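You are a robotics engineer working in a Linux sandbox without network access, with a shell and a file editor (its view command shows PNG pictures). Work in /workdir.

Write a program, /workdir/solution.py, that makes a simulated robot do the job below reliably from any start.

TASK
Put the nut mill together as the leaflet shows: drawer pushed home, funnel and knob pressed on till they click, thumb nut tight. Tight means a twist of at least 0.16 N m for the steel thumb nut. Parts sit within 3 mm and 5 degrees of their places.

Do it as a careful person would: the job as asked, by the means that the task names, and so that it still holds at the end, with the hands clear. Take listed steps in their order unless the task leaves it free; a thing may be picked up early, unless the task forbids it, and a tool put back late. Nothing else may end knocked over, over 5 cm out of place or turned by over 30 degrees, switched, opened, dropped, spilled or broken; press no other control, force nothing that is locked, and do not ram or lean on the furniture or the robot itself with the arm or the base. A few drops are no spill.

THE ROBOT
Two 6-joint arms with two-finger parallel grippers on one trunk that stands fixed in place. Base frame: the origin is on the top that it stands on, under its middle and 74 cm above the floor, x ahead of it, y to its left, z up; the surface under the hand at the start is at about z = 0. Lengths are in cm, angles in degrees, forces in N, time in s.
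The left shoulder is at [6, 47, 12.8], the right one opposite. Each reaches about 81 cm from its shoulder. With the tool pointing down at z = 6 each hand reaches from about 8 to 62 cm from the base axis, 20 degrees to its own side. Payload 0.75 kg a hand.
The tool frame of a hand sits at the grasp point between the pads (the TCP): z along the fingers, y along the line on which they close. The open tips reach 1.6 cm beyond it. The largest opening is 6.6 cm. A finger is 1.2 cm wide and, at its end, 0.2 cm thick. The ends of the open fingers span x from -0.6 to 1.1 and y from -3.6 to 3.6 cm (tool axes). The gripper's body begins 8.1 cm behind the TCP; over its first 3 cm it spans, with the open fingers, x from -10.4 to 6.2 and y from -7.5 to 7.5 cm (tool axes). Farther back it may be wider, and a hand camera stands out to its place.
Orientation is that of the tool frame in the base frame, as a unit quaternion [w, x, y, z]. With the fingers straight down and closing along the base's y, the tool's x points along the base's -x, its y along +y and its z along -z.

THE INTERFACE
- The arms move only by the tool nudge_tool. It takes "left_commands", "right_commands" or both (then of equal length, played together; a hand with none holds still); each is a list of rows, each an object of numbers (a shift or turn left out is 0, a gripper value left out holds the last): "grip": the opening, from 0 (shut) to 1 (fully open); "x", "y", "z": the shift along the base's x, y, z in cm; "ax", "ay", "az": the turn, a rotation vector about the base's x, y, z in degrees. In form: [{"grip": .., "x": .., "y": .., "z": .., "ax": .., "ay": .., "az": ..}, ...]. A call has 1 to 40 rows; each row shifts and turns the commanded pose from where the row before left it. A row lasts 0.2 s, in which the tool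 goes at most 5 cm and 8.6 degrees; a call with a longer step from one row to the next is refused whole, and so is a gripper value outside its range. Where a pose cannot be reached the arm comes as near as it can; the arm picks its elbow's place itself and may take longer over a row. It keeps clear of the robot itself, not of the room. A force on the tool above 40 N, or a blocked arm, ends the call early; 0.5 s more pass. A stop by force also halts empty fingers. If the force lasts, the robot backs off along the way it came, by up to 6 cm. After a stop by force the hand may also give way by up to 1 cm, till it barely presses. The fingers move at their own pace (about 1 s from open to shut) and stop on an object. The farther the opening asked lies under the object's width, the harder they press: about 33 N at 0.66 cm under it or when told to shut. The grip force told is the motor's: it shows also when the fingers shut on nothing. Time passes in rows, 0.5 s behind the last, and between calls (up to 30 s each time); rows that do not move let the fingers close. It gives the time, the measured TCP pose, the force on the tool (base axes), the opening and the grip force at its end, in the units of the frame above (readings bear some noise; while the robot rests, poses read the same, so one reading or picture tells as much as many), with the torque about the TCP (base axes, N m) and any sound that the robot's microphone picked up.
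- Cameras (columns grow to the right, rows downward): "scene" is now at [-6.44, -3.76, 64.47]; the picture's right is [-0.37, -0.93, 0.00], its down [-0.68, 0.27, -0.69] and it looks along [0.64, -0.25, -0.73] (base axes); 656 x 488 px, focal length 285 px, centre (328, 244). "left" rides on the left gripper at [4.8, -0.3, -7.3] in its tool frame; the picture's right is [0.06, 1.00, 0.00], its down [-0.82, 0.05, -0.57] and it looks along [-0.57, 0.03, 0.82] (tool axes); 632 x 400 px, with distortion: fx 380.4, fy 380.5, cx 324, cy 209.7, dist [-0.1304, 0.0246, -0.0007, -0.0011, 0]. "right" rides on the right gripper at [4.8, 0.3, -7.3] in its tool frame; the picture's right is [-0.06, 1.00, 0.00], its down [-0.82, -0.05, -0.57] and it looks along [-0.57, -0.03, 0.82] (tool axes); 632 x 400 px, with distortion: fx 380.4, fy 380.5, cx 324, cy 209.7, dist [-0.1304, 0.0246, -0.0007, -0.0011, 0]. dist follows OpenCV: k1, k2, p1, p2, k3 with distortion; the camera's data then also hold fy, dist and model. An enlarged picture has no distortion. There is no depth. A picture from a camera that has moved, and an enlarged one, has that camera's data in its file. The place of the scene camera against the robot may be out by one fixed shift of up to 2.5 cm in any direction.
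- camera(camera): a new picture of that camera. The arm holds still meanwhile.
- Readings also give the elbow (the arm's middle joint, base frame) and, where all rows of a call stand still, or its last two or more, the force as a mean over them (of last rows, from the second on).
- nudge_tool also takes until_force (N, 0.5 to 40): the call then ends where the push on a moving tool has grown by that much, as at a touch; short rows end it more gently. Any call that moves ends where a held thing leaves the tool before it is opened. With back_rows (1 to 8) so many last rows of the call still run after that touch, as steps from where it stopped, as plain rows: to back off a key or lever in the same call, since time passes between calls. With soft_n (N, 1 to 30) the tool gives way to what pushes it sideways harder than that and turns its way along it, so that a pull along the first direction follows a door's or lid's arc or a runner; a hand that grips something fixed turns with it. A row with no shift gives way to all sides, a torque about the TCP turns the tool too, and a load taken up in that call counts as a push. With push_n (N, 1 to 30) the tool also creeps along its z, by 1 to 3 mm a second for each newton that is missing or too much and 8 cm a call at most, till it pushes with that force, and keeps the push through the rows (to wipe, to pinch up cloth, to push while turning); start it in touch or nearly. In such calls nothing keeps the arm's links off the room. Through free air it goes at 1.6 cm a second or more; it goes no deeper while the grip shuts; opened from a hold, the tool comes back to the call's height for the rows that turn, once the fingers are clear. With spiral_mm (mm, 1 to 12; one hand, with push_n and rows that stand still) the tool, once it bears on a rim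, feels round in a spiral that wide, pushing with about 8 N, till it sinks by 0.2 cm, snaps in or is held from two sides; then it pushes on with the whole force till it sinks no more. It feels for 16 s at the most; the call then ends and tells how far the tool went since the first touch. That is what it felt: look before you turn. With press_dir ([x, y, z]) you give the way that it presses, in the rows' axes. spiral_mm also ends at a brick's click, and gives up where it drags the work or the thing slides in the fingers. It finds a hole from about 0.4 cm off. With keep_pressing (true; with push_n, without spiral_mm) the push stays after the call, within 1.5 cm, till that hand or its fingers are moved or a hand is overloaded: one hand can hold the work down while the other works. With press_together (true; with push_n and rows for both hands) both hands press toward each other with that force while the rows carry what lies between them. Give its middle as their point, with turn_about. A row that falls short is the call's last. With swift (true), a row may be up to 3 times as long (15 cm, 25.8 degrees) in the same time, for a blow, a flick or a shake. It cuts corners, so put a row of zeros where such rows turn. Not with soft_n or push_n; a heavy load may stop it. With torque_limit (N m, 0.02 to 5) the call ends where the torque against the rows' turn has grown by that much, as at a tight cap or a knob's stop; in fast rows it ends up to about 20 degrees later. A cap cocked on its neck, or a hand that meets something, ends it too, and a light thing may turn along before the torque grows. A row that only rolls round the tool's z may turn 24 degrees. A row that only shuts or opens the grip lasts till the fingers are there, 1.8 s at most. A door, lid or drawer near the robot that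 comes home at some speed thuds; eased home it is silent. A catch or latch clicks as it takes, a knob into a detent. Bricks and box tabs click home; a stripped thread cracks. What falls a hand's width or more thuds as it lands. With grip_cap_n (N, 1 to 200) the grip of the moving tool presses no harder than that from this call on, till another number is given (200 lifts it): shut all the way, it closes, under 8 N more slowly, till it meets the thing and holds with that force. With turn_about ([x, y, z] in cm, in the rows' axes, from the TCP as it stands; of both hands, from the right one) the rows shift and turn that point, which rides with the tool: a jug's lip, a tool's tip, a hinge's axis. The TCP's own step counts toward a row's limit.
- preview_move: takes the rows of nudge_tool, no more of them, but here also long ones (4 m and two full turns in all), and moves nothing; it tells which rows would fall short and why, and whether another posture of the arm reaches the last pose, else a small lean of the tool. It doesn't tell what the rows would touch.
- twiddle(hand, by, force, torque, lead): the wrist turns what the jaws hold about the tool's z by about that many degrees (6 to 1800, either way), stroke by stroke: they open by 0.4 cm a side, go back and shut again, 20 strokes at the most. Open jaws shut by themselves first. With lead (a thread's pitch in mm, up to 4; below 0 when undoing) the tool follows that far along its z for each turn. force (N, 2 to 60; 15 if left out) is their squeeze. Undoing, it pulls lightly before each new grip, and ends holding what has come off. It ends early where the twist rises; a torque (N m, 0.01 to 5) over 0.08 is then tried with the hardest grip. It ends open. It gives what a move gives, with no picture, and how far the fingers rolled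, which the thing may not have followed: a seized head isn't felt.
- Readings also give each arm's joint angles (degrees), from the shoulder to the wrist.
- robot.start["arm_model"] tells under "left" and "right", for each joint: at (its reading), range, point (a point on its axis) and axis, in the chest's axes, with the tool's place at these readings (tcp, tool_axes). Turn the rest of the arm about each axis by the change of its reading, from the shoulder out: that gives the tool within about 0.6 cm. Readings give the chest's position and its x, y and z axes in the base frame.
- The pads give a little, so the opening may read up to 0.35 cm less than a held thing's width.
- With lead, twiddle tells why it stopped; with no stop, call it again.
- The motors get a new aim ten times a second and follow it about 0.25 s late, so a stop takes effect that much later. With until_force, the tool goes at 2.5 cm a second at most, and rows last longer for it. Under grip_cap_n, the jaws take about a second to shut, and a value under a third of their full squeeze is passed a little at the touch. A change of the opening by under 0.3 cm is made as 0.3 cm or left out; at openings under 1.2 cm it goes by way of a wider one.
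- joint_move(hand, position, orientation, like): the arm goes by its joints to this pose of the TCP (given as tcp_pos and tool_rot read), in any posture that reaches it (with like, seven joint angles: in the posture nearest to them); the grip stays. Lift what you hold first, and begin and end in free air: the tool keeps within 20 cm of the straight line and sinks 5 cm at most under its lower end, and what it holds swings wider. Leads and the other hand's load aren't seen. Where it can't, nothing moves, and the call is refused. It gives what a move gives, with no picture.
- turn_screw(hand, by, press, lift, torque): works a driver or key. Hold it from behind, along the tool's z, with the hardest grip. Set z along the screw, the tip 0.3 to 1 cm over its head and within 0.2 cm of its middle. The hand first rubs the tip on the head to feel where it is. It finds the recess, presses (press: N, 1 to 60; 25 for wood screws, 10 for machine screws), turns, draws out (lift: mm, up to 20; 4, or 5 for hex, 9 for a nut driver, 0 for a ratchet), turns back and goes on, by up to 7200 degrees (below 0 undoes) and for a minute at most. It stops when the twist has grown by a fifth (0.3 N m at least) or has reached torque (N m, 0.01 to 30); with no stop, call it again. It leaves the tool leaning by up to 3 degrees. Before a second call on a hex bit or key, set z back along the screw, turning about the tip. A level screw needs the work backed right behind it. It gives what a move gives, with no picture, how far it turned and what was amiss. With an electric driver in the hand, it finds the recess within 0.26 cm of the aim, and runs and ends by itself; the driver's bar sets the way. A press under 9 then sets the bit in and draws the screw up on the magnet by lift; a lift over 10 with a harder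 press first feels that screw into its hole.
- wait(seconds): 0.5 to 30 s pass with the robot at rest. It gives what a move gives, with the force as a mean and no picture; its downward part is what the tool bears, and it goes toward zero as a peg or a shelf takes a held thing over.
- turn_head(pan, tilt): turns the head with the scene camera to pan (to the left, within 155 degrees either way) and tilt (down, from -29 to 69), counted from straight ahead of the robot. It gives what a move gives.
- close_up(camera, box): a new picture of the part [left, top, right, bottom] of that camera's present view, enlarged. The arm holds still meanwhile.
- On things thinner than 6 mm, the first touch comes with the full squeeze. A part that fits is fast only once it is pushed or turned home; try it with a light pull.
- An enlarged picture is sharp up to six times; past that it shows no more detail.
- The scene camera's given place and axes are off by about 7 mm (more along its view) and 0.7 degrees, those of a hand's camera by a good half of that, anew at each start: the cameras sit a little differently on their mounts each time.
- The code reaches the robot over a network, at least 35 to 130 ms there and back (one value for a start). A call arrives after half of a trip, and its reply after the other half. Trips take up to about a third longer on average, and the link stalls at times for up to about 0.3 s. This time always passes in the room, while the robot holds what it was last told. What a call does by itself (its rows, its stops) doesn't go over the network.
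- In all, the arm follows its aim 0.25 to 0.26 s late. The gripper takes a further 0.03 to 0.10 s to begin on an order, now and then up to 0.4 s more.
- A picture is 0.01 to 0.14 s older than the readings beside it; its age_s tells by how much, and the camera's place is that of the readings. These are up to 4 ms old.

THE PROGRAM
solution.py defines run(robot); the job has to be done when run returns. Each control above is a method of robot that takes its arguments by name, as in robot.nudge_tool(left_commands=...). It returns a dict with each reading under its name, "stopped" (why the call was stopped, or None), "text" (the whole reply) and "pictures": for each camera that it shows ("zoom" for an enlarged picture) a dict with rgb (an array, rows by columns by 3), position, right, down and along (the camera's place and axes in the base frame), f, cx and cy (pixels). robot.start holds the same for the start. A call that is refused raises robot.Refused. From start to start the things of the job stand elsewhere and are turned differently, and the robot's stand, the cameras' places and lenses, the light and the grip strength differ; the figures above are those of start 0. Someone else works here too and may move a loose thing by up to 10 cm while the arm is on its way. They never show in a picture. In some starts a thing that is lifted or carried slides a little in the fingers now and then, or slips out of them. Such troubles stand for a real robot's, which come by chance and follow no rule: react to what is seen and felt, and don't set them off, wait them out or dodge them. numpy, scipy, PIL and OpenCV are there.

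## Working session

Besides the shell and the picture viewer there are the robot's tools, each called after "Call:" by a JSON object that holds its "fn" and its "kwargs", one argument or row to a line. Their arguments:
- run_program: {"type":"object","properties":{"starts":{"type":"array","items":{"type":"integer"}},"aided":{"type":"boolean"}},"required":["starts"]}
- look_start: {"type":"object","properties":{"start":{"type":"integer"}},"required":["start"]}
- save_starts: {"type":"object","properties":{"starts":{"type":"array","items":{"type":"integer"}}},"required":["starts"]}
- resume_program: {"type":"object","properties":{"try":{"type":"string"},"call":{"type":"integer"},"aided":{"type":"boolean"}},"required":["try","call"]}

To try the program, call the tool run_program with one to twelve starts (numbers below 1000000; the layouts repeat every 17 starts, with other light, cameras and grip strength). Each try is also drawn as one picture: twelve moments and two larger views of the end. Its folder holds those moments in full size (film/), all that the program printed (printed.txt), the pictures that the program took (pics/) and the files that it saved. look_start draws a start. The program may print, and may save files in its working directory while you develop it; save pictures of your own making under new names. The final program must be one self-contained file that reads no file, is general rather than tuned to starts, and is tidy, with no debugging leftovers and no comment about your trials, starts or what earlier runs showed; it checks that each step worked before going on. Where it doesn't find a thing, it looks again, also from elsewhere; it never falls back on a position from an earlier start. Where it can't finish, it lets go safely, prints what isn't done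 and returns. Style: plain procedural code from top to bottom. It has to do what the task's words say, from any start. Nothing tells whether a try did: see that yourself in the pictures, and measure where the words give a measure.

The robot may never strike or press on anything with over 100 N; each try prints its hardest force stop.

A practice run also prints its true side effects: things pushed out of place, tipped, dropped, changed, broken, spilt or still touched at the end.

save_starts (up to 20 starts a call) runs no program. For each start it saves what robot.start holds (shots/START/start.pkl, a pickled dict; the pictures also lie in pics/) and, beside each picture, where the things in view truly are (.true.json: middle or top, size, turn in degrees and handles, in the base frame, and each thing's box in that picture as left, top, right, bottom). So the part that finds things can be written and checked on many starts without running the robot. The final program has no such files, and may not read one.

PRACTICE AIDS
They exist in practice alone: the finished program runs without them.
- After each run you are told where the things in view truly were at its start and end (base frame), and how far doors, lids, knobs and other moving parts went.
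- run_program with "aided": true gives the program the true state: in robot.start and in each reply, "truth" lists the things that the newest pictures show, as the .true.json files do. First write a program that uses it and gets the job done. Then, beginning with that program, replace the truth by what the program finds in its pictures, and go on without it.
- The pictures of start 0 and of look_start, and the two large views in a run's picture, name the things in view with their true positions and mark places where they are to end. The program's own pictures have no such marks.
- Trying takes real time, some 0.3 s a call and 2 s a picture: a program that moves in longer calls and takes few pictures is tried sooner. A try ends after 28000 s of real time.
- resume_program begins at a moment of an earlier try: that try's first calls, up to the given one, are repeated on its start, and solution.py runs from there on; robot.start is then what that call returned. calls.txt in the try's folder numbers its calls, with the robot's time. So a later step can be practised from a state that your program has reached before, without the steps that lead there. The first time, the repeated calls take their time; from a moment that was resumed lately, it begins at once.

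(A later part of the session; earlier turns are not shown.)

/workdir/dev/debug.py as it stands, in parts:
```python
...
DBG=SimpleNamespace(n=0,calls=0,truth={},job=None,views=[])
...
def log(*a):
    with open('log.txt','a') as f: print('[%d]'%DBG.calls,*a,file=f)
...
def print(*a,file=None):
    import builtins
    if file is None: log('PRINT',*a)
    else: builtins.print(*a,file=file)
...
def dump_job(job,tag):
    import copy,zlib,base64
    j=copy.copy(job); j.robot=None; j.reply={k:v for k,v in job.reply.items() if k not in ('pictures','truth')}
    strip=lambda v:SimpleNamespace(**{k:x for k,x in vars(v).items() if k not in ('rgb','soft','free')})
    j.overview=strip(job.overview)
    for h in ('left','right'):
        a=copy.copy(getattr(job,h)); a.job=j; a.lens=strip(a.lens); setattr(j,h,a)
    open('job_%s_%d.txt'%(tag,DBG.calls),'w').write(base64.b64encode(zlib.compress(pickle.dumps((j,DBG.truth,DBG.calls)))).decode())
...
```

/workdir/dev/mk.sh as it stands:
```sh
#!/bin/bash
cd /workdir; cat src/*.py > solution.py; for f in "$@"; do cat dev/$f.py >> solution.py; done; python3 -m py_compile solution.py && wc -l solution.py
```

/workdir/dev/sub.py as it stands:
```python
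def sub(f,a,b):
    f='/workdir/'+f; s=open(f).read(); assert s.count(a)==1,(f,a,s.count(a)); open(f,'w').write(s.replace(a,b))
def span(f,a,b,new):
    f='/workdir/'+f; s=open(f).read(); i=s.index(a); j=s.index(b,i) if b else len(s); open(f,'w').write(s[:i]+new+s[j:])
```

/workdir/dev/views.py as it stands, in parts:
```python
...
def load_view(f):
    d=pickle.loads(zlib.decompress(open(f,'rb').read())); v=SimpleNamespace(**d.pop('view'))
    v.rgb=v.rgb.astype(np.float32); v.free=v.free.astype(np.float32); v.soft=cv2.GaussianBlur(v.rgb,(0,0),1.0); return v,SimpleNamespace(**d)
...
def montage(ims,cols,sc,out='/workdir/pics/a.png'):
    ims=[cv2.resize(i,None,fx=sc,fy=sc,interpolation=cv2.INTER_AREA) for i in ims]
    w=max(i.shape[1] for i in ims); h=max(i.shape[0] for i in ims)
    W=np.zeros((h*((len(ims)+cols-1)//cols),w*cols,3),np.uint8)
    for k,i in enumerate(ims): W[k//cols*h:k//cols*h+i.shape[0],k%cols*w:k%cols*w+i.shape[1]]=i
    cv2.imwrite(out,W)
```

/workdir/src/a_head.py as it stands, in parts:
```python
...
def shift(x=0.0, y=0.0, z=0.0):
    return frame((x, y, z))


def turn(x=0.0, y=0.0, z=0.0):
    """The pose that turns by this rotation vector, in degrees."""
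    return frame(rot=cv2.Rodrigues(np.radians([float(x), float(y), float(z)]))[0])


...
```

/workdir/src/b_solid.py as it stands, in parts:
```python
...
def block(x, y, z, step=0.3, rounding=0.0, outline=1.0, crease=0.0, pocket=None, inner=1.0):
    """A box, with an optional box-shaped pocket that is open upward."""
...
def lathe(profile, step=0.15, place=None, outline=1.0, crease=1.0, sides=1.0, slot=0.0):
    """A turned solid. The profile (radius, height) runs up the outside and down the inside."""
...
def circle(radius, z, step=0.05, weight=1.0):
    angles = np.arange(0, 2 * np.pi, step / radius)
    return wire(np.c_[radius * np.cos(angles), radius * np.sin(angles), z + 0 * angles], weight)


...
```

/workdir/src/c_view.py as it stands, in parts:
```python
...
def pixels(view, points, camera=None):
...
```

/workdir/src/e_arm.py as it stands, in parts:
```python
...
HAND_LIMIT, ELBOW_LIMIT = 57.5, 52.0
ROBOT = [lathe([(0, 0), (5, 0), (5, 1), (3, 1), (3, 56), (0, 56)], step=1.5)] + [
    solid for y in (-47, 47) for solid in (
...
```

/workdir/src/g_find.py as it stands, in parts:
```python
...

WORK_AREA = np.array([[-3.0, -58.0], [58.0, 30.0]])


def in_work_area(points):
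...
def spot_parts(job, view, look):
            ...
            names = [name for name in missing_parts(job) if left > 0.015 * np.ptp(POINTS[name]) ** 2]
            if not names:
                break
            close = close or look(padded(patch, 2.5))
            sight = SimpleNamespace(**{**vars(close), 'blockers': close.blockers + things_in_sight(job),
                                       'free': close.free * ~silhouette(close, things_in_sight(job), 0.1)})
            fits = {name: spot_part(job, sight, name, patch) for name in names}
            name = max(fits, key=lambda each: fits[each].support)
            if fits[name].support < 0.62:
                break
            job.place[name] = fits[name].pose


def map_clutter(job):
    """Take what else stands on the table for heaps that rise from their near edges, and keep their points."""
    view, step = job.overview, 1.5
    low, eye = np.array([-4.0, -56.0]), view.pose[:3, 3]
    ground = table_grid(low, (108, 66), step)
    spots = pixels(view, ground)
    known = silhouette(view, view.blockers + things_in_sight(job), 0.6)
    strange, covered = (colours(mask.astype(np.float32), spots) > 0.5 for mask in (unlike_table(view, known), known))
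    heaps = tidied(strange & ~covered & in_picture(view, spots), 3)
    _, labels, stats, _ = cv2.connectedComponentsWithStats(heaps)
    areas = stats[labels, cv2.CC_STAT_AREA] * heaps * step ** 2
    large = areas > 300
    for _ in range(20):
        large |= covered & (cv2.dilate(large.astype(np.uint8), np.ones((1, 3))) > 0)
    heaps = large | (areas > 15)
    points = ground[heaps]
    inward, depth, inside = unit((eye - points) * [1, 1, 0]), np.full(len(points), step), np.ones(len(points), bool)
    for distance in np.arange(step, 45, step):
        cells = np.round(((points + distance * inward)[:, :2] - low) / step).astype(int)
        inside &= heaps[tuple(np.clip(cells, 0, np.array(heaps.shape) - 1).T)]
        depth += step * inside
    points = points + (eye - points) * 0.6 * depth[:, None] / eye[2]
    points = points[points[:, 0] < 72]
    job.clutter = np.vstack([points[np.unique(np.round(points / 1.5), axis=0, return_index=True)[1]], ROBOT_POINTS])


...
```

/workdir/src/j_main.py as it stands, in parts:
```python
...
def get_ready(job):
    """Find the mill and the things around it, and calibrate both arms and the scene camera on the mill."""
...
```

```bash
cd /workdir; cat src/j_main.py; cat dev/debug.py dev/hooks.py dev/t6.py dev/views.py dev/ov.py dev/lg.sh dev/res.sh dev/e11.py
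```

```text
# ---------------------------------------------------------------- the job

NEARLY_HOME = {'drawer': 9.5, 'funnel': 0.9, 'nut': 1.1, 'knob': 0.8}


def rise(arm):
    """Get a hand out of whatever it was doing, and back to its side."""
    job = arm.job
    if arm.held is not None and short_of_seat(job, arm.held, tool(arm) @ arm.grip) is not None:
        let_go(arm, 4.0)
    elif arm.held is None and pose_gap(tool(arm), pose_at(arm, REST)) > 2:
        if job.reply[arm.hand + '_grip_force'] > 2:
            set_opening(arm, opening(arm) + 1.2)
        back_off(arm, np.clip(24 - tool(arm)[2, 3], 0, 5))
    glide(arm, shift(z=np.clip(24 - tool(arm)[2, 3], 0, 8)) @ tool(arm))
    play_rows(arm, joint_line(arm, angles_now(arm), raised(arm, angles_now(arm), 29)))
    stand_back(arm)


def get_ready(job):
    """Find the mill and the things around it, and calibrate both arms and the scene camera on the mill."""
    for arm in (job.left, job.right):
        rise(arm)
    job.place = {}
    find_mill(job)
    survey(job, parts=False)
    calibrate_arm(job.right, 9)
    stand_back(job.right)
    align_scene_camera(job)
    survey(job)
    try:
        calibrate_arm(job.left, 6)
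    except Trouble as trouble:
        print(f'Going on with one hand: {trouble}.')
        job.left.sightings = []
    search(job, list(SEATS))


def in_drawers_way(job, name):
    x, y, z = moved(inverse(job.mill) @ job.place[name], POINTS[name]).T
    return np.any((z > 1.1) & (-23 - z / 2 < x) & (x < -5) & (np.abs(y) < 6.5 + z / 4))


def barred_later(job, name):
    """Whether the parts that go on before this one will keep the right hand from it."""
    now, order = job.place, list(SEATS)
    job.place = now | {other: job.mill @ SEATS[other] for other in order[:order.index(name)]}
    barred = fitting_grasp(job, name, now[name]) is None
    job.place = now
    return barred


def clear_the_way(job, name):
    """Move the loose parts that this one would run into or shut in."""
    for other in SEATS:
        if other != name and other not in job.fitted:
            if name == 'funnel' and other not in job.place:
                search(job, [other])
            if other in job.place and (in_drawers_way(job, other) if name == 'drawer'
                                       else name == 'funnel' and barred_later(job, other)):
                relay(job, other)


def fetch(job, name):
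    """Get a part into the right hand, in a hold in which it can be fitted."""
    if name not in job.place:
        search(job, [name])
    clear_the_way(job, name)
    grasp = fitting_grasp(job, name, job.place[name])
    if grasp is None:
        relay(job, name)
        grasp = fitting_grasp(job, name, job.place[name])
    if grasp is None:
        raise Trouble(f'the {name} is out of reach')
    take(job.right, name, grasp)
    job.right.fitting = True


def finish(job, name, short):
    """Push, press or screw home a part that is on the mill; how far short of its place it then is."""
    arm = job.right
    if name == 'drawer':
        push_drawer(arm, short)
    elif name == 'nut':
        tighten_nut(arm)
    elif name in ('funnel', 'knob') and not job.clicks:
        for stride in (0.3, 0.8, 1.3):
            press_on(arm, name, stride)
            if job.clicks:
                break
        else:
            job.doubts.append(f'the {name} was not heard to click')
    elif name != 'knob':
        return short
    if name == 'knob':
        look_at_mill(job, name, 0.4)
        point_crank(job)
    return look_at_mill(job, name, 0.4)


def mount(job, name):
    """Bring a part to its place from wherever it is."""
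    arm = job.right
    for hand in (job.left, arm):
        if hand.held is not None and not hand.fitting:
            put_aside(hand)
    short = short_of_seat(job, name) if name in job.place else None
    if short is None or short > NEARLY_HOME.get(name, 0.3):
        if arm.held is None:
            fetch(job, name)
        put_on(arm)
        short = look_at_mill(job, name, 0.4)
    if short is not None and short <= NEARLY_HOME.get(name, 0.3):
        short = finish(job, name, short)
    if short is None or abs(short) > 0.3:
        raise Trouble(f'the {name} is not in its place')
    job.fitted.append(name)


def take_stock(job, name):
    """After a mishap, get the hands clear and see where everything is."""
    for arm in (job.right, job.left):
        rise(arm)
        if arm.held is not None:
            measure_grip(arm)
    refind_mill(job)
    if job.right.held != name and look_at_mill(job, name, 0.65) is None:
        if name in job.place and short_of_seat(job, name) is not None:
            del job.place[name]
    survey(job)


def assemble(job):
    for _ in range(3):
        try:
            get_ready(job)
            break
        except Trouble as trouble:
            print(f'Looking again: {trouble}.')
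    else:
        raise Trouble('the robot could not get its bearings')
    for name in SEATS:
        for attempt in range(8):
            try:
                if attempt:
                    take_stock(job, name)
                mount(job, name)
                break
            except Trouble as trouble:
                print(f'Trying again: {trouble}.')
        else:
            raise Trouble(f'the {name} could not be put in its place')


def leave_off(job):
    """Put down whatever is still held and take both hands away."""
    for arm in (job.right, job.left):
        try:
            rise(arm)
            if arm.held is not None:
                put_aside(arm)
                stand_back(arm)
        except Trouble as trouble:
            print(f'The {arm.hand} hand is not clear: {trouble}.')


def run(robot):
    job = SimpleNamespace(robot=robot, reply=robot.start, mill=shift(200), scene_fix=np.eye(4), overview=None,
                          place={}, fitted=[], clutter=ROBOT_POINTS, clicks=0, doubts=[])
    job.left, job.right = make_arm(job, 'left'), make_arm(job, 'right')
    try:
        assemble(job)
    except Trouble as trouble:
        job.doubts.append(f'{trouble}; not fitted: ' + ', '.join(name for name in SEATS if name not in job.fitted))
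        leave_off(job)
    print('Not done: ' + '; '.join(job.doubts) + '.' if job.doubts else 'The nut mill is assembled.')


# ======== development hooks (not part of the final program)
import pickle, time as _time
np.set_printoptions(precision=3, suppress=True, linewidth=220)
NAMES={'red mill body':'mill','wooden mill drawer':'drawer','toothed ring':'ring','brass bush':'bush','grinding cone':'cone','iron crank':'crank','black washer':'washer','cream feed funnel':'funnel','wooden crank knob':'knob','steel thumb nut':'nut'}
DBG=SimpleNamespace(n=0,calls=0,truth={},job=None,views=[])
def truth_pose(t):
    n=NAMES[t['name']]; z=t['foot_top_z'][0]
    if n=='mill': return standing(*t['centre'][:2],t['yaw']+90,z)@shift(3.9)
    if n=='drawer': return standing(*t['centre'][:2],t['yaw']+90,z)@shift(-3.6)
    return standing(*t['centre'][:2],t['yaw'],z)@shift(-4.05*(n=='crank'))
def note_truth(reply):
    for t in reply.get('truth') or []:
        if t['name'] in NAMES:
            n=NAMES[t['name']]; o=DBG.truth.get(n); j=DBG.job
            if o and j and np.linalg.norm(np.subtract(o['centre'],t['centre']))>.45 and n not in (j.left.held,j.right.held) and not (n in j.place and np.linalg.norm(j.place[n][:3,3]-truth_pose(t)[:3,3])<1.5):
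                log('MOVED',n,o['centre'],t['centre'],'tilt',t['tilt'])
            DBG.truth[n]=t
def log(*a):
    with open('log.txt','a') as f: print('[%d]'%DBG.calls,*a,file=f)
_call=call
def call(job,control,**k):
    DBG.job=job; r=_call(job,control,**k); DBG.calls+=1; note_truth(r)
    with open('calls.pkl','ab') as f: pickle.dump((control,k,{a:b for a,b in r.items() if a not in ('pictures','truth')}),f)
    extra=[l for l in r['text'].split('\n') if l and not l.startswith(('time:','left_','right_','chest','head pan','right joints','left joints','stops so far'))]
    if (extra and control not in ('camera','close_up')) or r['stopped']: log(control,'TEXT',r['stopped'],extra)
    return r
_photograph=photograph
def photograph(job,camera,box=None):
    v=_photograph(job,camera,box); v.id=DBG.calls; v.camera=camera; v.given=v.pose.copy(); DBG.views.append(v); DBG.views[:]=DBG.views[-3:]
    return v
def overlay(view,items,tag):
    im=np.clip(255*(view.rgb/255)**.75,0,255).astype(np.uint8)
    for shape,pose in items:
        e=visible_edges(view,shape,pose,gap=4)
        if len(e.point)<1: continue
        find_edges(e,3); m,t=misfit(e,e.spots,1.0)
        for u,mm,tt in zip(e.spots,m,t):
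            x,y=np.round(u).astype(int); im[y:y+2,x:x+2]=(0,255,0) if abs(mm)<1.5 and tt>.02 else (255,0,255)
    DBG.n+=1; cv2.putText(im,'%d [%d] %s'%(DBG.n,view.id,tag),(3,16),0,.55,(255,255,0),1)
    cv2.imwrite('o%03d.jpg'%DBG.n,im[...,::-1]); return DBG.n
def save_view(view,**k):
    d={a:b for a,b in vars(view).items() if a not in ('soft','rgb','free')}; d['rgb']=view.rgb.astype(np.uint8); d['free']=view.free.astype(np.uint8)
    import zlib; open('v%04d.pkz'%view.id,'wb').write(zlib.compress(pickle.dumps({**k,'view':d}),1))
run2=run
def print(*a,file=None):
    import builtins
    if file is None: log('PRINT',*a)
    else: builtins.print(*a,file=file)
def run(robot):
    try: note_truth(robot.start); run2(robot)
    except BaseException:
        import traceback; t=traceback.format_exc(); log(t[-700:]); import builtins; builtins.print(t[-100:])

def dump_job(job,tag):
    import copy,zlib,base64
    j=copy.copy(job); j.robot=None; j.reply={k:v for k,v in job.reply.items() if k not in ('pictures','truth')}
    strip=lambda v:SimpleNamespace(**{k:x for k,x in vars(v).items() if k not in ('rgb','soft','free')})
    j.overview=strip(job.overview)
    for h in ('left','right'):
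        a=copy.copy(getattr(job,h)); a.job=j; a.lens=strip(a.lens); setattr(j,h,a)
    open('job_%s_%d.txt'%(tag,DBG.calls),'w').write(base64.b64encode(zlib.compress(pickle.dumps((j,DBG.truth,DBG.calls)))).decode())
def load_job(robot):
    import zlib,base64
    job,DBG.truth,DBG.calls=pickle.loads(zlib.decompress(base64.b64decode(RESUME))); job.robot=robot; return job
RESUME=None
def wrap_fn(name,after=None,before=None):
    f=globals()[name]
    def g(*a,**k):
        if before: before(*a,**k)
        r=f(*a,**k)
        if after: after(r,*a,**k)
        return r
    globals()[name]=g
def f2(v): return ' '.join('%.2f'%x for x in np.ravel(v))
def rel(name):
    t=DBG.truth.get(name)
    if t is None: return None
    m=truth_pose(DBG.truth['mill']); return f2(numbers(inverse(upright(SEATS[name],SEATS[name][2,3]))@inverse(m)@truth_pose(t))[[0,1,2,5]]),t['tilt']
def _near(f,view,name,pose,radius,yaws):
    if radius!=1.5: return
    if f.pose is None: return log('fit_near',name,'none')
    log('fit_near',name,round(f.support,2),f.count,f2(numbers(inverse(pose)@f.pose)[[0,1,2,5]]),'o',overlay(view,[(SHAPES[name],f.pose)],name)); save_view(view,name=name,pose=pose,kind='near')
wrap_fn('fit_near',_near)
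def _grip0(arm): DBG.grip=arm.grip
def _grip(f,arm):
    v=DBG.views[-1]; P=PADS
    log('grip',arm.held,'w',opening(arm),round(f.support,2),f.count,f2(numbers(inverse(P)@inverse(v.tool)@f.pose@inverse(DBG.grip)@P)),'o',overlay(v,[(SHAPES[arm.held],f.pose)],'grip '+arm.held)); save_view(v,name=arm.held,grip=DBG.grip,kind='grip',w=opening(arm))
wrap_fn('measure_grip',_grip,_grip0)
def _glide(r,arm,goal,*a,**k):
    if DBG.verbose: log('  g',f2(moved(tool(arm),(0,0,TIP))-moved(goal,(0,0,TIP))),'z %.2f'%moved(tool(arm),(0,0,TIP))[2],'F',' '.join('%.0f'%x for x in force(arm)),'w',opening(arm))
def _adv(r,arm,goal,way,step,**k): log(' advance',r,DBG.calls-DBG.a0,f2((tool(arm)-goal)[:3,3]),'F',f2(force(arm)),'part z %.2f'%(tool(arm)@arm.grip)[2,3] if arm.held else '')
def _adv0(*a,**k): DBG.a0=DBG.calls
wrap_fn('advance',_adv,_adv0)
def _fm0(job,view,h): DBG.m0=job.mill
def _fm(ok,job,view,h):
    b=view.blockers; view.blockers=b+things_in_sight(job)[1:]; f=fit_shape([view],mill_shape(job),job.mill,[.01,.01,.01,0,0,.01],(3,))
    log('mill',view.camera,ok,round(f.support,2),f.count,f2(numbers(inverse(DBG.m0)@job.mill)[[0,1,5]]),'o',overlay(view,[(mill_shape(job),job.mill)],'mill')); view.blockers=b
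    if not ok: save_view(view,name='mill',pose=job.mill,kind='mill',place=dict(job.place),fitted=list(job.fitted))
wrap_fn('follow_mill',_fm,_fm0)
DBG.verbose=False
wrap_fn('glide',_glide)
def _s0(*a,**k): DBG.s0=DBG.calls
def _settle(r,arm,goal,point=(0,0,TIP),**k): log(' settle',r,DBG.calls-DBG.s0,f2(moved(tool(arm),point)-moved(goal,point)))
wrap_fn('settle',_settle,_s0)
def _v(x):
    def f(*a,**k): DBG.verbose=x
    return f
for n in ('lead_on','press_on','lead_drawer_in'): wrap_fn(n,_v(False),_v(True))
wrap_fn('take',None,lambda arm,name,g:log('take',arm.hand,name,'cost',g.cost,np.round(angles_for(arm,arm.job.place[name]@g.pose))))
wrap_fn('plan_relay',lambda r,job,name:log('relay',name,r[0].hand,f2(r[2][:2,3]),round(heading(r[2]))))
def _rw(r,arm,angle,step,**k):
    if step!=22: log(' roll',r,round(angles_now(arm)[5]),arm.job.reply['right_moment'][2],f2(moved(inverse(arm.job.mill),tool(arm)[:3,3])),'F',f2(force(arm)),opening(arm))
wrap_fn('roll_wrist',_rw)
wrap_fn('peck',lambda r,arm,line:log('peck',arm.held,r,'%.2f'%height_over(arm,line)))
def _rc(f,job,view,about,slack):
    log('crank',view.camera,round(f.support,2),f.count,f2(numbers(inverse(job.mill@SEATS['crank'])@f.pose)),'o',overlay(view,[(SHAPES['crank'],f.pose)],'crank'))
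wrap_fn('refit_crank',_rc)
def _lm(r,job,name,least):
    v=DBG.views[-1]; p=job.place.get(name,job.mill@SEATS[name]); f=fit_shape([v],SHAPES[name],p,[.01,.01,.01,0,0,.01],(3,)); save_view(v,name=name,pose=p,kind='seat',mill=job.mill,place=dict(job.place))
    log('SEAT',name,r if r is None else round(r,2),'sup',round(f.support,2),f2(numbers(inverse(job.mill@SEATS[name])@p)),'true',rel(name),'o',overlay(v,[(SHAPES[name],p)],name))
wrap_fn('look_at_mill',_lm)
DBG.t0=_time.time()
def _m0(job,name): dump_job(job,name); log('=====',name,'t',job.reply['time'],round(_time.time()-DBG.t0))
wrap_fn('mount',None,_m0)
wrap_fn('calibrate_arm',lambda r,arm,count:log('cal',arm.hand,len(arm.sightings),f2(arm.unknowns)))
_assemble=assemble
def assemble(job):
    if not RESUME: return _assemble(job)
    global get_ready,mount
    old=load_job(job.robot); vars(job).update(vars(old)); job.left.job=job.right.job=job; job.reply={**job.reply,**job.robot.start}
    get_ready=lambda job:None; m=mount
    mount=lambda job,name: None if name in job.fitted else m(job,name)
    _assemble(job)
_make_arm=make_arm
def make_arm(job,hand): return None if RESUME else _make_arm(job,hand)

def _sp(f,job,view,name,patch):
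    DBG.sp.append('%s %.2f'%(name,f.support)); 
    if view.id not in DBG.saved: DBG.saved.add(view.id); save_view(view,name='',kind='spot',patch=patch,place=dict(job.place),mill=job.mill)
    if f.support>.5: DBG.sp[-1]+='@%d(%.0f,%.0f)'%(view.id,*f.pose[:2,3])
DBG.sp=[]; DBG.saved=set()
wrap_fn('spot_part',_sp)
def _sps0(job,view,look): DBG.sp=[]; DBG.before=set(job.place); DBG.c0=_time.process_time(); save_view(view,name='',kind='wide',place=dict(job.place),mill=job.mill)
def _sps(r,job,view,look):
    log('spot',view.camera,view.id,'cpu %.0f'%(_time.process_time()-DBG.c0),[s for s in DBG.sp if '@' in s],'missing',missing_parts(job),'o',overlay(view,[(SHAPES[n],p) for n,p in job.place.items()],'spot'))
    if 'mill' in DBG.truth:
        fix=job.mill@inverse(truth_pose(DBG.truth['mill']))
        for n in set(job.place)-DBG.before:
            if n in DBG.truth:
                e=numbers(inverse(fix@truth_pose(DBG.truth[n]))@job.place[n]); e[5]=wrap(e[5],PERIOD[n] or 1e-3)
                if np.hypot(*e[:2])>.6 or abs(e[5])>4: log('OFF',n,f2(e))
wrap_fn('spot_parts',_sps,_sps0)
def _mc(r,job):
    v=job.overview; im=v.rgb[...,::-1].astype(np.uint8).copy()
    for p,u in zip(job.clutter,pixels(v,job.clutter)): cv2.circle(im,tuple(np.round(u).astype(int).tolist()),1,(0,int(max(0,255-p[2]*12)),255),-1)
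    DBG.n+=1; cv2.imwrite('o%03d.jpg'%DBG.n,im); log('clutter',len(job.clutter),'o',DBG.n); save_view(v,name='',kind='over',place=dict(job.place),mill=job.mill)
wrap_fn('map_clutter',_mc)
exec(open('/workdir/dev/views.py').read())
V=[load_view(f) for f in sorted(glob.glob('/workdir/runs/024_start0/v00*.pkz'))]
over_,d=[x for x in V if x[1].kind=='over'][0]; tiles=[v for v,dd in V if dd.kind=='tile']
for v in tiles+[over_]: v.blockers=[(ROBOT,np.eye(4))]
job=SimpleNamespace(mill=d.mill,place={},fitted=[],left=SimpleNamespace(held=None),right=SimpleNamespace(held=None),overview=over_)
def look(p): return min(tiles[1:],key=lambda v:np.abs((pixels(v,p.mean(0))-v.size/2)/v.size).max())
_s=spot_part
def spot_part(job,view,name,patch):
    f=_s(job,view,name,patch); print(name,'%.2f'%f.support,end=', '); return f
job.place=dict(d.place)
for n,p in job.place.items(): print(n,numbers(inverse(d.place[n])@p))
t=time.time(); map_clutter(job); print(time.time()-t,len(job.clutter))
im=over_.rgb[...,::-1].astype(np.uint8).copy()
for p,u in zip(job.clutter,pixels(over_,job.clutter)): cv2.circle(im,tuple(np.round(u).astype(int).tolist()),1,(0,int(max(0,255-p[2]*12)),255),-1)
side=np.full_like(im,255)
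for p in job.clutter:
    if -35<p[1]<0 and p[0]>20: cv2.circle(side,(int(p[0]*8),int(450-p[2]*8)),1,(0,0,0),-1)
cv2.line(side,(int(52.8*8),450),(int(72.1*8),int(450-26.5*8)),(0,0,255))
montage([im,side],2,1)
job.place={}
v=tiles[0]; known=silhouette(v,v.blockers+things_in_sight(job),.35); m=unlike_table(v,known)&~known
im2=v.rgb[...,::-1].astype(np.uint8).copy(); im2[m]=im2[m]*.4+np.array([150,0,150]); im2[known]//=3
montage([im,side,im2],2,1)
exec(open('/workdir/dev/load.py').read())
import zlib
np.set_printoptions(precision=2, suppress=True, linewidth=220)
def load_view(f):
    d=pickle.loads(zlib.decompress(open(f,'rb').read())); v=SimpleNamespace(**d.pop('view'))
    v.rgb=v.rgb.astype(np.float32); v.free=v.free.astype(np.float32); v.soft=cv2.GaussianBlur(v.rgb,(0,0),1.0); return v,SimpleNamespace(**d)
def over(view,items,tag=''):
    im=np.clip(255*(view.rgb/255)**.75,0,255).astype(np.uint8)
    for shape,pose in items:
        e=visible_edges(view,shape,pose,gap=4)
        if len(e.point)<1: continue
        find_edges(e,3); m,t=misfit(e,e.spots,1.0)
        for u,mm,tt in zip(e.spots,m,t):
            x,y=np.round(u).astype(int); im[y:y+2,x:x+2]=(0,255,0) if abs(mm)<1.5 and tt>.02 else (255,0,255)
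    cv2.putText(im,tag,(3,16),0,.55,(255,255,0),1); return im[...,::-1].copy()
def montage(ims,cols,sc,out='/workdir/pics/a.png'):
    ims=[cv2.resize(i,None,fx=sc,fy=sc,interpolation=cv2.INTER_AREA) for i in ims]
    w=max(i.shape[1] for i in ims); h=max(i.shape[0] for i in ims)
    W=np.zeros((h*((len(ims)+cols-1)//cols),w*cols,3),np.uint8)
    for k,i in enumerate(ims): W[k//cols*h:k//cols*h+i.shape[0],k%cols*w:k%cols*w+i.shape[1]]=i
    cv2.imwrite(out,W)
import sys,cv2,numpy as np,glob
# usage: ov.py rundir cols scale ids...   (o-number overlays, or pNNN for pics/NNN_*.png, fN for film)
d,cols,sc=glob.glob('/workdir/runs/'+sys.argv[1]+'*')[0],int(sys.argv[2]),float(sys.argv[3]); ims=[]
for a in sys.argv[4:]:
    if '-' in a: ids=range(int(a.split('-')[0]),int(a.split('-')[1])+1)
    else: ids=[a]
    for i in ids:
        f=d+'/o%03d.jpg'%int(i) if str(i)[0].isdigit() else glob.glob(d+'/pics/%03d_*.png'%int(i[1:]))[0] if i[0]=='p' else sorted(glob.glob(d+'/film/*'))[int(i[1:])]
        im=cv2.imread(f)
        if im is not None: ims.append(cv2.resize(im,None,fx=sc,fy=sc,interpolation=cv2.INTER_AREA if sc<1 else cv2.INTER_CUBIC))
w=max(i.shape[1] for i in ims); h=max(i.shape[0] for i in ims)
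W=np.zeros((h*((len(ims)+cols-1)//cols),w*cols,3),np.uint8)
for k,i in enumerate(ims): W[k//cols*h:k//cols*h+i.shape[0],k%cols*w:k%cols*w+i.shape[1]]=i
cv2.imwrite('/workdir/pics/a.png',W)
#!/bin/bash
cat /workdir/runs/$1*/log.txt | cut -c1-220 | sed 's/  */ /g' | grep -v "\] g "
#!/bin/bash
# usage: res.sh RUN tag  -> appends the saved job to solution.py and prints the call number
f=$(ls /workdir/runs/$1*/job_$2_*.txt | head -1); echo "RESUME='$(cat $f)'" >> /workdir/solution.py; echo $f
def from_truth(job):
    fix=job.mill@inverse(truth_pose(DBG.truth['mill']))
    for n in SHAPES:
        if n in DBG.truth and n not in job.fitted and n not in (job.left.held,job.right.held):
            t=DBG.truth[n]
            if n in job.place and short_of_seat(job,n) is not None: continue
            if t['tilt']>10 or t['foot_top_z'][0]>1.6: raise SystemExit(log('ODD',n,t))
            job.place[n]=fix@truth_pose(t)
    foot=min([t['centre'][0]-9.65 for t in job.robot.start['truth'] if t['name']=='leaflet']+[51.9])
    job.clutter=np.array([(foot+s*.73,y,s) for s in np.arange(0,26,1.5) for y in np.arange(-42,6,1.5)]+[(6+10*np.cos(a),sy+10*np.sin(a),z) for a in np.arange(0,6.28,.15) for sy in (-47,47) for z in (2,7,12)]+[(29.5+4.7*np.cos(a),23+4.7*np.sin(a),2) for a in np.arange(0,6.28,.2)])
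def survey(job):
    v=scene_view(job); from_truth(job)
    if not job.right.sightings: job.place={}; return
    if job.left.sightings: return
    k=dict(mill=job.mill,place=dict(job.place),name='')
    save_view(v,kind='over',**k)
    for x0,x1,y0,y1 in [(0,56,-58,26)]+[(x,x+28,y,y+30) for x in (0,26) for y in (-56,-31,-6)]:
        v=scene_view(job,np.array([(x,y,z) for x in (x0,x1) for y in (y0,y1) for z in (0,3)])); save_view(v,kind='tile',**k)
def search(job,name):
    from_truth(job)
    if name not in job.place:
        for d in (0,1):
            c=viewpoints(job.right,moved(job.mill,(10,0,0)),(25,),(-25,-10,0,10),(0,),2.5)
            play_rows(job.right,plan_path(job.right,c[-d])); hand_view(job.right); from_truth(job)
            if name in job.place: return
        raise Trouble('not found')
```

```bash
cd /workdir; cat dev/load.py dev/sub.py; cat > dev/t7.py <<'E'
exec(open('/workdir/dev/views.py').read())
V=[load_view(f) for f in sorted(glob.glob('/workdir/runs/024_start0/v00*.pkz'))]
v,d=[x for x in V if x[1].kind=='over'][0]
print(v.pose)
im=v.rgb[...,::-1].astype(np.uint8).copy()
for x in range(-20,80,10):
  for y in range(-60,61,10):
    u=pixels(v,np.array([x,y,0.])); 
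    cv2.circle(im,tuple(np.round(u).astype(int).tolist()),1,(0,255,255),-1)
    if y%20==0 and x%20==0: cv2.putText(im,'%d,%d'%(x,y),tuple(np.round(u).astype(int).tolist()),0,.3,(0,255,255))
montage([im],1,2)
E
python3 dev/t7.py
```

```text
import glob,pickle,time,sys,json
for f in sorted(glob.glob('/workdir/src/*.py')): exec(compile(open(f).read(),f,'exec'))
exec(open('/workdir/dev/vis.py').read().split('\n',2)[2])
def sub(f,a,b):
    f='/workdir/'+f; s=open(f).read(); assert s.count(a)==1,(f,a,s.count(a)); open(f,'w').write(s.replace(a,b))
def span(f,a,b,new):
    f='/workdir/'+f; s=open(f).read(); i=s.index(a); j=s.index(b,i) if b else len(s); open(f,'w').write(s[:i]+new+s[j:])
[[-0.21 -0.85  0.48 -8.28]
 [-0.98  0.18 -0.12 -1.7 ]
 [ 0.01 -0.49 -0.87 61.57]
 [ 0.    0.    0.    1.  ]]
```

View /workdir/pics/a.png

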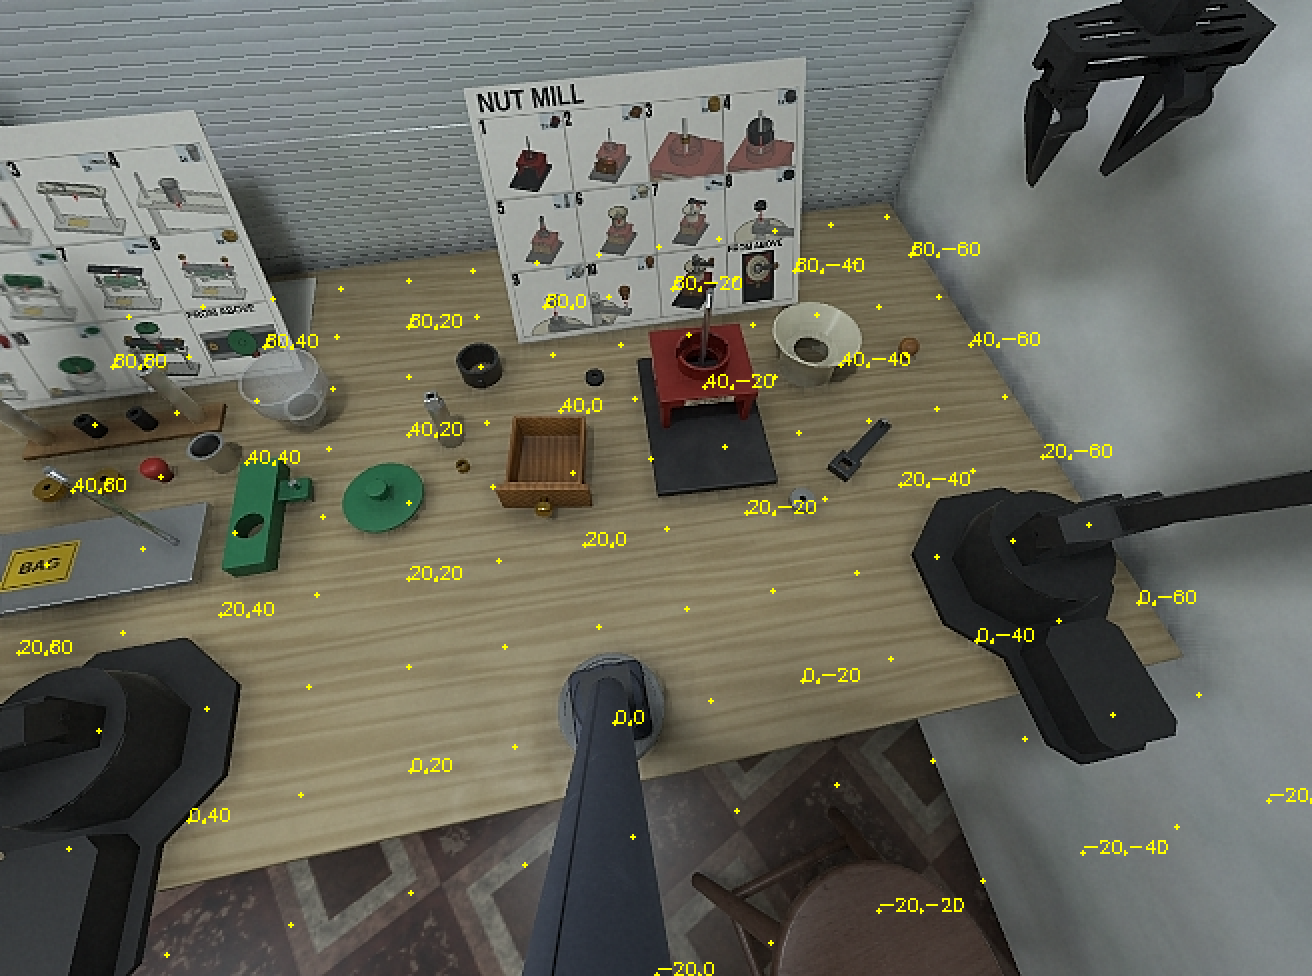

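```bash
cd /workdir; cat > /tmp/e.py <<'E'
exec(open('/workdir/dev/sub.py').read())
span('src/e_arm.py',"ROBOT = [lathe","ROBOT_POINTS",'''ROBOT = [lathe([(0, 0), (5.2, 0), (5.2, 1), (3.5, 3), (0, 3)], step=1.5),
         lathe([(0, 0), (2.5, 0), (2.5, 40), (0, 40)], step=1.5, place=turn(y=-13))] + [
    solid for y in (-47, 47) for solid in (
        lathe([(0, 0), (10.8, 0), (10.8, 2), (0, 2)], step=1.5, place=shift(6, y)),
        lathe([(0, 2), (7.5, 2), (7.5, 9), (5.5, 15), (0, 15)], step=1.5, place=shift(6, y)),
        block((-15, 0), (y - 6, y + 6), (0, 7), step=1.5))]
''')
sub('src/g_find.py',"    points = points + (eye - points) * 0.6 * depth[:, None] / eye[2]\n",
"""    away = np.linalg.norm((eye - points)[:, :2], axis=1)
    points = points + (eye - points) * (depth / (away + eye[2] / HEAP_SLOPE))[:, None]
""")
sub('src/g_find.py',"[58.0, 30.0]])\n","[58.0, 30.0]])\nHEAP_SLOPE = 1.6\n")
sub('src/g_find.py',"np.arange(step, 45, step)","np.arange(step, 75, step)")
E
python3 /tmp/e.py; python3 dev/t6.py | tail -1
```

```text
0.02351236343383789 2683
```

View /workdir/pics/a.png

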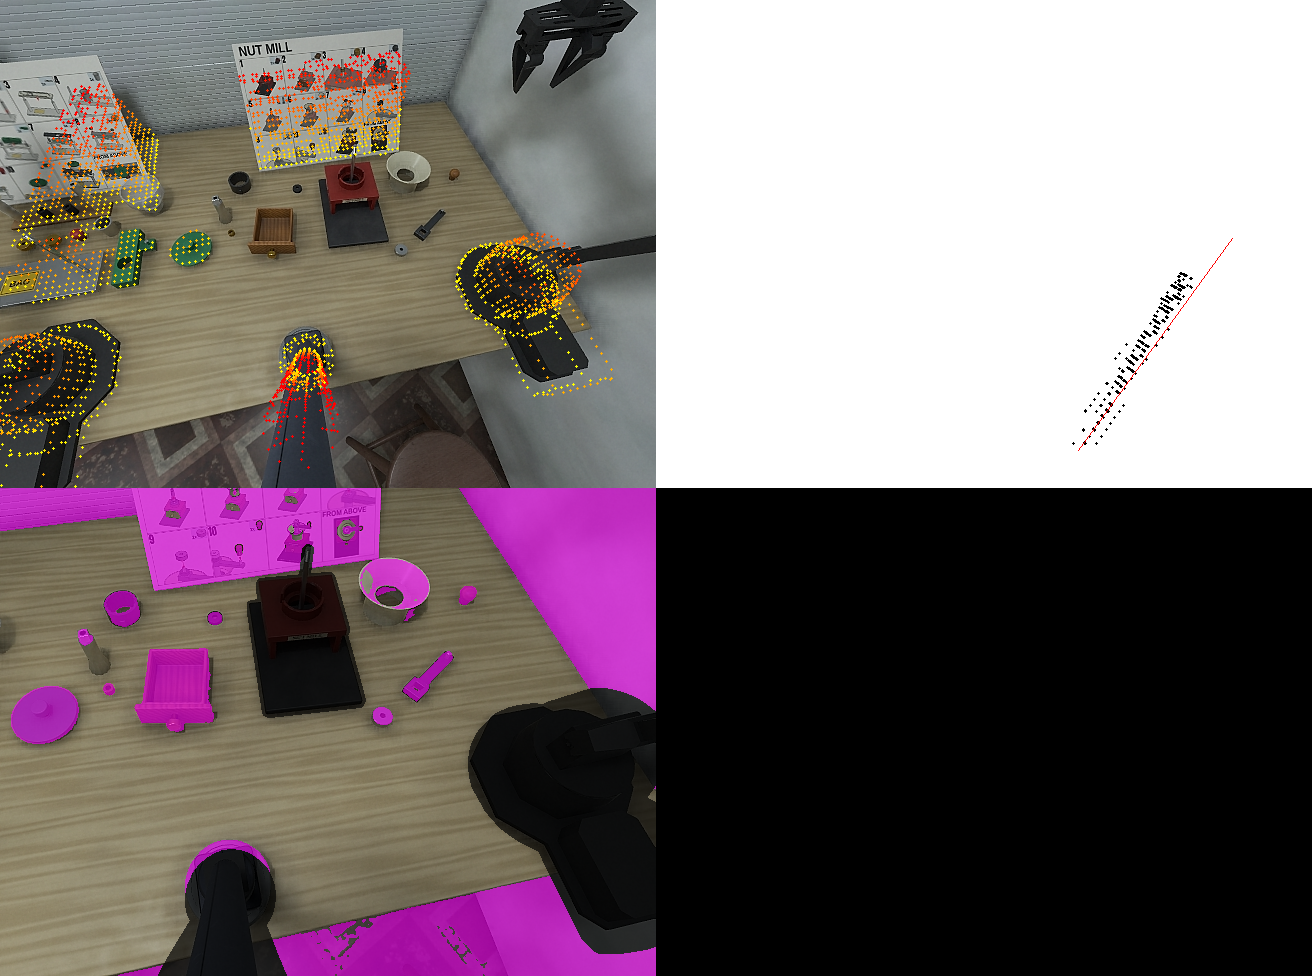

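```bash
cd /workdir; cat > /tmp/e.py <<'E'
exec(open('/workdir/dev/sub.py').read())
sub('src/e_arm.py',"lathe([(0, 0), (5.2, 0), (5.2, 1), (3.5, 3), (0, 3)], step=1.5)","lathe([(0, 0), (6.5, 0), (6.5, 1), (4, 3), (0, 3)], step=1.5)")
sub('src/g_find.py',"support < 0.62","support < 0.72")
E
python3 /tmp/e.py; cat > dev/e12.py <<'E'
def assemble(job):
    get_ready(job); dump_job(job,'drawer'); log('READY t',job.reply['time'],round(_time.time()-DBG.t0))
E
dev/mk.sh debug hooks e12
```

```text
2112 solution.py
```

Call:
{"fn": "run_program", "kwargs": {
  "starts": [0,1,5],
  "aided": true
}}

```text
start 0: the program ran to its end; ended at 177 s after 69 calls; force stops 0; side effects: none; picture: runs/027_start0/film.png
truly, at the start (base frame, cm): red mill body middle [33.6, -17.5, 9.2], turned -94.0 degrees; wooden mill drawer middle [28.9, 3.1, 2.3], turned -100.0 degrees; toothed ring middle [47.5, 10.5, 1.5], turned -2.0 degrees; brass bush middle [32.3, 13.6, 0.5], turned -131.0 degrees; grinding cone middle [37.2, 14.9, 4.3], turned -84.0 degrees; iron crank middle [25.3, -36.6, 1.1], turned -56.0 degrees; black washer middle [43.5, -4.6, 0.4], turned -29.0 degrees; cream feed funnel middle [40.2, -34.2, 3.2], turned 100.0 degrees; wooden crank knob middle [39.2, -48.7, 1.6], turned 163.0 degrees; steel thumb nut middle [19.1, -26.2, 0.8], turned -89.0 degrees; green hopper lid middle [29.5, 23.0, 1.6], turned 90.0 degrees; leaflet middle [61.5, -15.9, 13.3], turned -89.0 degrees; hopper middle [44.5, 33.0, 3.9], turned 90.0 degrees; green portion slide middle [29.5, 35.3, 1.6], turned 0.0 degrees; steel spout middle [38.7, 42.7, 2.0], turned 90.0 degrees; long sleeve middle [46.0, 46.5, 5.6], turned 90.0 degrees
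truly, at the end (base frame, cm): red mill body middle [33.6, -17.5, 9.2], turned -94.0 degrees; wooden mill drawer middle [28.9, 3.1, 2.3], turned -100.0 degrees; toothed ring middle [47.5, 10.5, 1.5], turned -2.0 degrees; brass bush middle [32.3, 13.6, 0.5], turned -131.0 degrees; grinding cone middle [37.2, 14.9, 4.3], turned -84.0 degrees; iron crank middle [25.3, -36.6, 1.1], turned -56.0 degrees; black washer middle [43.5, -4.6, 0.4], turned -29.0 degrees; cream feed funnel middle [40.2, -34.2, 3.2], turned 100.0 degrees; wooden crank knob middle [39.2, -48.7, 1.6], turned 163.0 degrees; steel thumb nut middle [19.1, -26.2, 0.8], turned -89.0 degrees; long sleeve middle [46.0, 46.5, 5.6], turned 90.0 degrees; steel spout middle [38.7, 42.7, 2.0], turned 90.0 degrees; filler base middle [27.5, 55.5, 8.7], turned -90.0 degrees; green portion slide middle [29.5, 35.3, 1.6], turned 0.0 degrees; hopper middle [44.5, 33.0, 3.9], turned 90.0 degrees; long sleeve middle [46.0, 64.5, 5.6], turned 90.0 degrees

start 1: the program ran to its end; ended at 361 s after 143 calls; force stops 0; side effects: none; picture: runs/027_start1/film.png
truly, at the start (base frame, cm): red mill body middle [32.1, -17.0, 9.2], turned -90.0 degrees; wooden mill drawer middle [18.5, 2.3, 2.3], turned -122.0 degrees; toothed ring middle [49.3, 12.0, 1.5], turned 171.0 degrees; brass bush middle [39.4, 0.1, 0.5], turned 114.0 degrees; grinding cone middle [14.8, -10.9, 4.3], turned 179.0 degrees; iron crank middle [46.9, -15.4, 1.1], turned 89.0 degrees; black washer middle [4.2, -32.4, 0.4], turned 139.0 degrees; cream feed funnel middle [36.5, -33.2, 3.2], turned 90.0 degrees; wooden crank knob middle [33.3, -48.2, 1.6], turned -88.0 degrees; steel thumb nut middle [11.8, -16.8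, 0.8], turned 129.0 degrees; long sleeve middle [46.0, 46.5, 5.6], turned 90.0 degrees; steel spout middle [38.7, 42.7, 2.0], turned 90.0 degrees; hopper middle [44.5, 33.0, 3.9], turned 90.0 degrees; long sleeve middle [46.0, 64.5, 5.6], turned 90.0 degrees; peg board middle [46.0, 55.5, 1.5], turned -90.0 degrees; green portion slide middle [29.5, 35.3, 1.6], turned 0.0 degrees
truly, at the end (base frame, cm): red mill body middle [32.1, -17.0, 9.2], turned -90.0 degrees; wooden mill drawer middle [18.5, 2.3, 2.3], turned -122.0 degrees; toothed ring middle [49.3, 12.0, 1.5], turned 171.0 degrees; brass bush middle [39.4, 0.1, 0.5], turned 114.0 degrees; grinding cone middle [14.8, -10.9, 4.3], turned 179.0 degrees; iron crank middle [46.9, -15.4, 1.1], turned 89.0 degrees; black washer middle [4.2, -32.4, 0.4], turned 139.0 degrees; cream feed funnel middle [36.5, -33.2, 3.2], turned 90.0 degrees; wooden crank knob middle [33.3, -48.2, 1.6], turned -88.0 degrees; steel thumb nut middle [11.8, -16.8, 0.8], turned 129.0 degrees; long sleeve middle [46.0, 46.5, 5.6], turned 90.0 degrees; steel spout middle [38.7, 42.7, 2.0], turned 90.0 degrees; filler base middle [27.5, 55.5, 8.7], turned -90.0 degrees; green portion slide middle [29.5, 35.3, 1.6], turned 0.0 degrees; hopper middle [44.5, 33.0, 3.9], turned 90.0 degrees; long sleeve middle [46.0, 64.5, 5.6], turned 90.0 degrees

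start 5: the program ran to its end; ended at 290 s after 116 calls; force stops 0; side effects: none; picture: runs/027_start5/film.png
truly, at the start (base frame, cm): red mill body middle [30.8, -16.1, 9.2], turned -88.0 degrees; wooden mill drawer middle [35.7, 0.6, 2.3], turned -94.0 degrees; toothed ring middle [22.4, 12.0, 1.5], turned 11.0 degrees; grinding cone middle [35.4, 11.2, 4.3], turned 16.0 degrees; iron crank middle [34.3, -51.3, 1.1], turned 162.0 degrees; black washer middle [9.6, -25.9, 0.4], turned 43.0 degrees; cream feed funnel middle [38.9, -39.9, 3.2], turned 99.0 degrees; wooden crank knob middle [25.6, -35.6, 1.6], turned -14.0 degrees; steel thumb nut middle [24.9, -28.0, 0.8], turned 144.0 degrees; long sleeve middle [46.0, 46.5, 5.6], turned 90.0 degrees; steel spout middle [38.7, 42.7, 2.0], turned 90.0 degrees; filler base middle [27.5, 55.5, 8.7], turned -90.0 degrees; green portion slide middle [29.5, 35.3, 1.6], turned 0.0 degrees; hopper middle [44.5, 33.0, 3.9], turned 90.0 degrees; peg board middle [46.0, 55.5, 1.5], turned -90.0 degrees; green hopper lid middle [29.5, 23.0, 1.6], turned 90.0 degrees
truly, at the end (base frame, cm): red mill body middle [30.8, -16.1, 9.2], turned -88.0 degrees; wooden mill drawer middle [35.7, 0.6, 2.3], turned -94.0 degrees; toothed ring middle [22.4, 12.0, 1.5], turned 11.0 degrees; grinding cone middle [35.4, 11.2, 4.3], turned 16.0 degrees; iron crank middle [34.3, -51.3, 1.1], turned 162.0 degrees; black washer middle [9.6, -25.9, 0.4], turned 43.0 degrees; cream feed funnel middle [38.9, -39.9, 3.2], turned 99.0 degrees; wooden crank knob middle [25.6, -35.6, 1.6], turned -14.0 degrees; steel thumb nut middle [24.9, -28.0, 0.8], turned 144.0 degrees; long sleeve middle [46.0, 46.5, 5.6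], turned 90.0 degrees; steel spout middle [38.7, 42.7, 2.0], turned 90.0 degrees; filler base middle [27.5, 55.5, 8.7], turned -90.0 degrees; green portion slide middle [29.5, 35.3, 1.6], turned 0.0 degrees; hopper middle [44.5, 33.0, 3.9], turned 90.0 degrees; long sleeve middle [46.0, 64.5, 5.6], turned 90.0 degrees; peg board middle [46.0, 55.5, 1.5], turned -90.0 degrees
```

```bash
cd /workdir; for s in 0 1 5; do echo "--- $s"; cut -c1-330 runs/027_start$s/log.txt | sed 's/  */ /g'; done
```

```text
--- 0
[14] clutter 2757 o 1
[36] cal right 9 0.01 0.01 -0.38 -0.09 -0.09 0.00 -0.30 -0.08 -0.46 -0.28 -0.16 0.02 0.02 0.05 -0.31 -2.47 -1.50 1.53 -0.87 -0.86 -0.18
[49] spot scene 41 cpu 36 ['funnel 0.83@42(41,-35)', 'drawer 0.91@43(26,3)', 'bush 0.94@43(34,13)', 'knob 0.54@43(25,4)', 'drawer 0.91@43(26,3)', 'washer 0.60@43(44,-5)', 'knob 0.62@43(46,11)', 'knob 0.51@43(24,3)', 'cone 0.50@44(57,-5)', 'crank 0.57@44(54,-7)', 'washer 0.93@44(45,-5)', 'cone 0.50@44(57,-5)', 'crank 0.57@44(54,-
[49] clutter 2683 o 3
[67] cal left 6 2.36 -0.23 -0.08 -0.02 -0.10 -0.01 0.13 0.15 -0.31 0.49 -0.13 -0.01 0.09 -0.30 0.39 -2.34 1.11 0.23 -0.00 0.00 -0.00
[69] clutter 2682 o 4
[69] READY t 176.7 139
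[69] PRINT The nut mill is assembled.
--- 1
[14] clutter 2767 o 1
[38] cal right 9 0.02 0.00 -0.19 0.11 -0.11 0.00 0.19 0.37 0.34 0.10 0.28 -0.19 -0.09 0.07 -0.15 0.45 0.27 -2.66 -1.61 -0.04 0.01
[52] spot scene 43 cpu 48 ['bush 0.96@44(39,0)', 'funnel 0.77@44(36,-33)', 'crank 0.52@44(52,-15)', 'nut 0.73@44(58,-41)', 'funnel 0.77@44(36,-33)', 'crank 0.52@44(52,-15)', 'nut 0.73@44(58,-41)', 'crank 0.52@44(52,-15)', 'nut 0.73@44(58,-41)', 'crank 0.52@44(52,-15)', 'drawer 0.62@45(15,4)', 'crank 0.55@45(15,1)', 'knob 0.53@45
[52] OFF washer -32.62 -6.74 0.00 -0.00 -0.00 -0.00
[52] OFF nut -47.69 -20.36 0.00 -0.00 -0.00 -0.00
[52] clutter 2716 o 3
[70] cal left 6 -0.13 -0.19 -0.06 -0.05 0.13 -0.02 0.05 0.36 0.22 0.30 0.30 0.19 -0.66 0.25 -0.44 2.17 0.65 1.05 0.00 0.00 -0.00
[83] spot right 74 cpu 18 ['crank 0.70@77(47,-19)', 'crank 0.85@80(47,-19)'] missing ['drawer'] o 4
[91] spot right 87 cpu 4 [] missing ['drawer'] o 5
[100] spot right 94 cpu 9 [] missing ['drawer'] o 6
[109] spot right 103 cpu 8 [] missing ['drawer'] o 7
[116] spot right 112 cpu 6 [] missing ['drawer'] o 8
[124] spot left 120 cpu 7 [] missing ['drawer'] o 9
[134] spot right 128 cpu 10 [] missing ['drawer'] o 10
[141] spot right 138 cpu 4 ['drawer 0.87@141(16,4)'] missing [] o 11
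[143] clutter 2675 o 12
[143] READY t 360.6 323
[143] PRINT The nut mill is assembled.
--- 5
[14] clutter 2777 o 1
[37] cal right 9 0.00 -0.00 -0.06 0.07 0.01 0.00 0.05 -0.02 0.62 -0.17 -0.04 0.17 0.03 -0.22 0.50 0.09 0.46 -1.17 -0.21 0.21 -0.47
[52] spot scene 42 cpu 41 ['drawer 0.52@43(58,-7)', 'bush 0.92@43(46,0)', 'crank 0.57@43(53,-9)', 'drawer 0.52@43(58,-7)', 'crank 0.57@43(53,-9)', 'drawer 0.51@44(31,1)', 'crank 0.54@44(32,5)', 'washer 0.56@44(31,1)', 'nut 0.62@44(42,-3)', 'knob 0.57@44(35,-2)', 'funnel 0.83@45(38,-40)', 'crank 0.64@45(38,-53)', 'washer 0.57@45(
[52] clutter 2770 o 3
[68] cal left 6 0.14 0.01 -0.11 -0.01 -0.05 0.01 -0.35 -0.32 -1.03 0.25 0.18 -0.13 0.34 0.34 -0.30 -0.74 2.71 0.97 -0.00 -0.00 -0.00
[77] spot right 72 cpu 6 ['drawer 0.56@74(56,-39)'] missing ['drawer'] o 4
[92] spot right 82 cpu 14 [] missing ['drawer'] o 5
[100] spot right 96 cpu 6 [] missing ['drawer'] o 6
[110] spot right 104 cpu 8 ['drawer 0.51@105(32,1)'] missing ['drawer'] o 7
[116] PRINT Not done: the right arm has no clear way; not fitted: drawer, bush, ring, cone, funnel, crank, washer, nut, knob.
```

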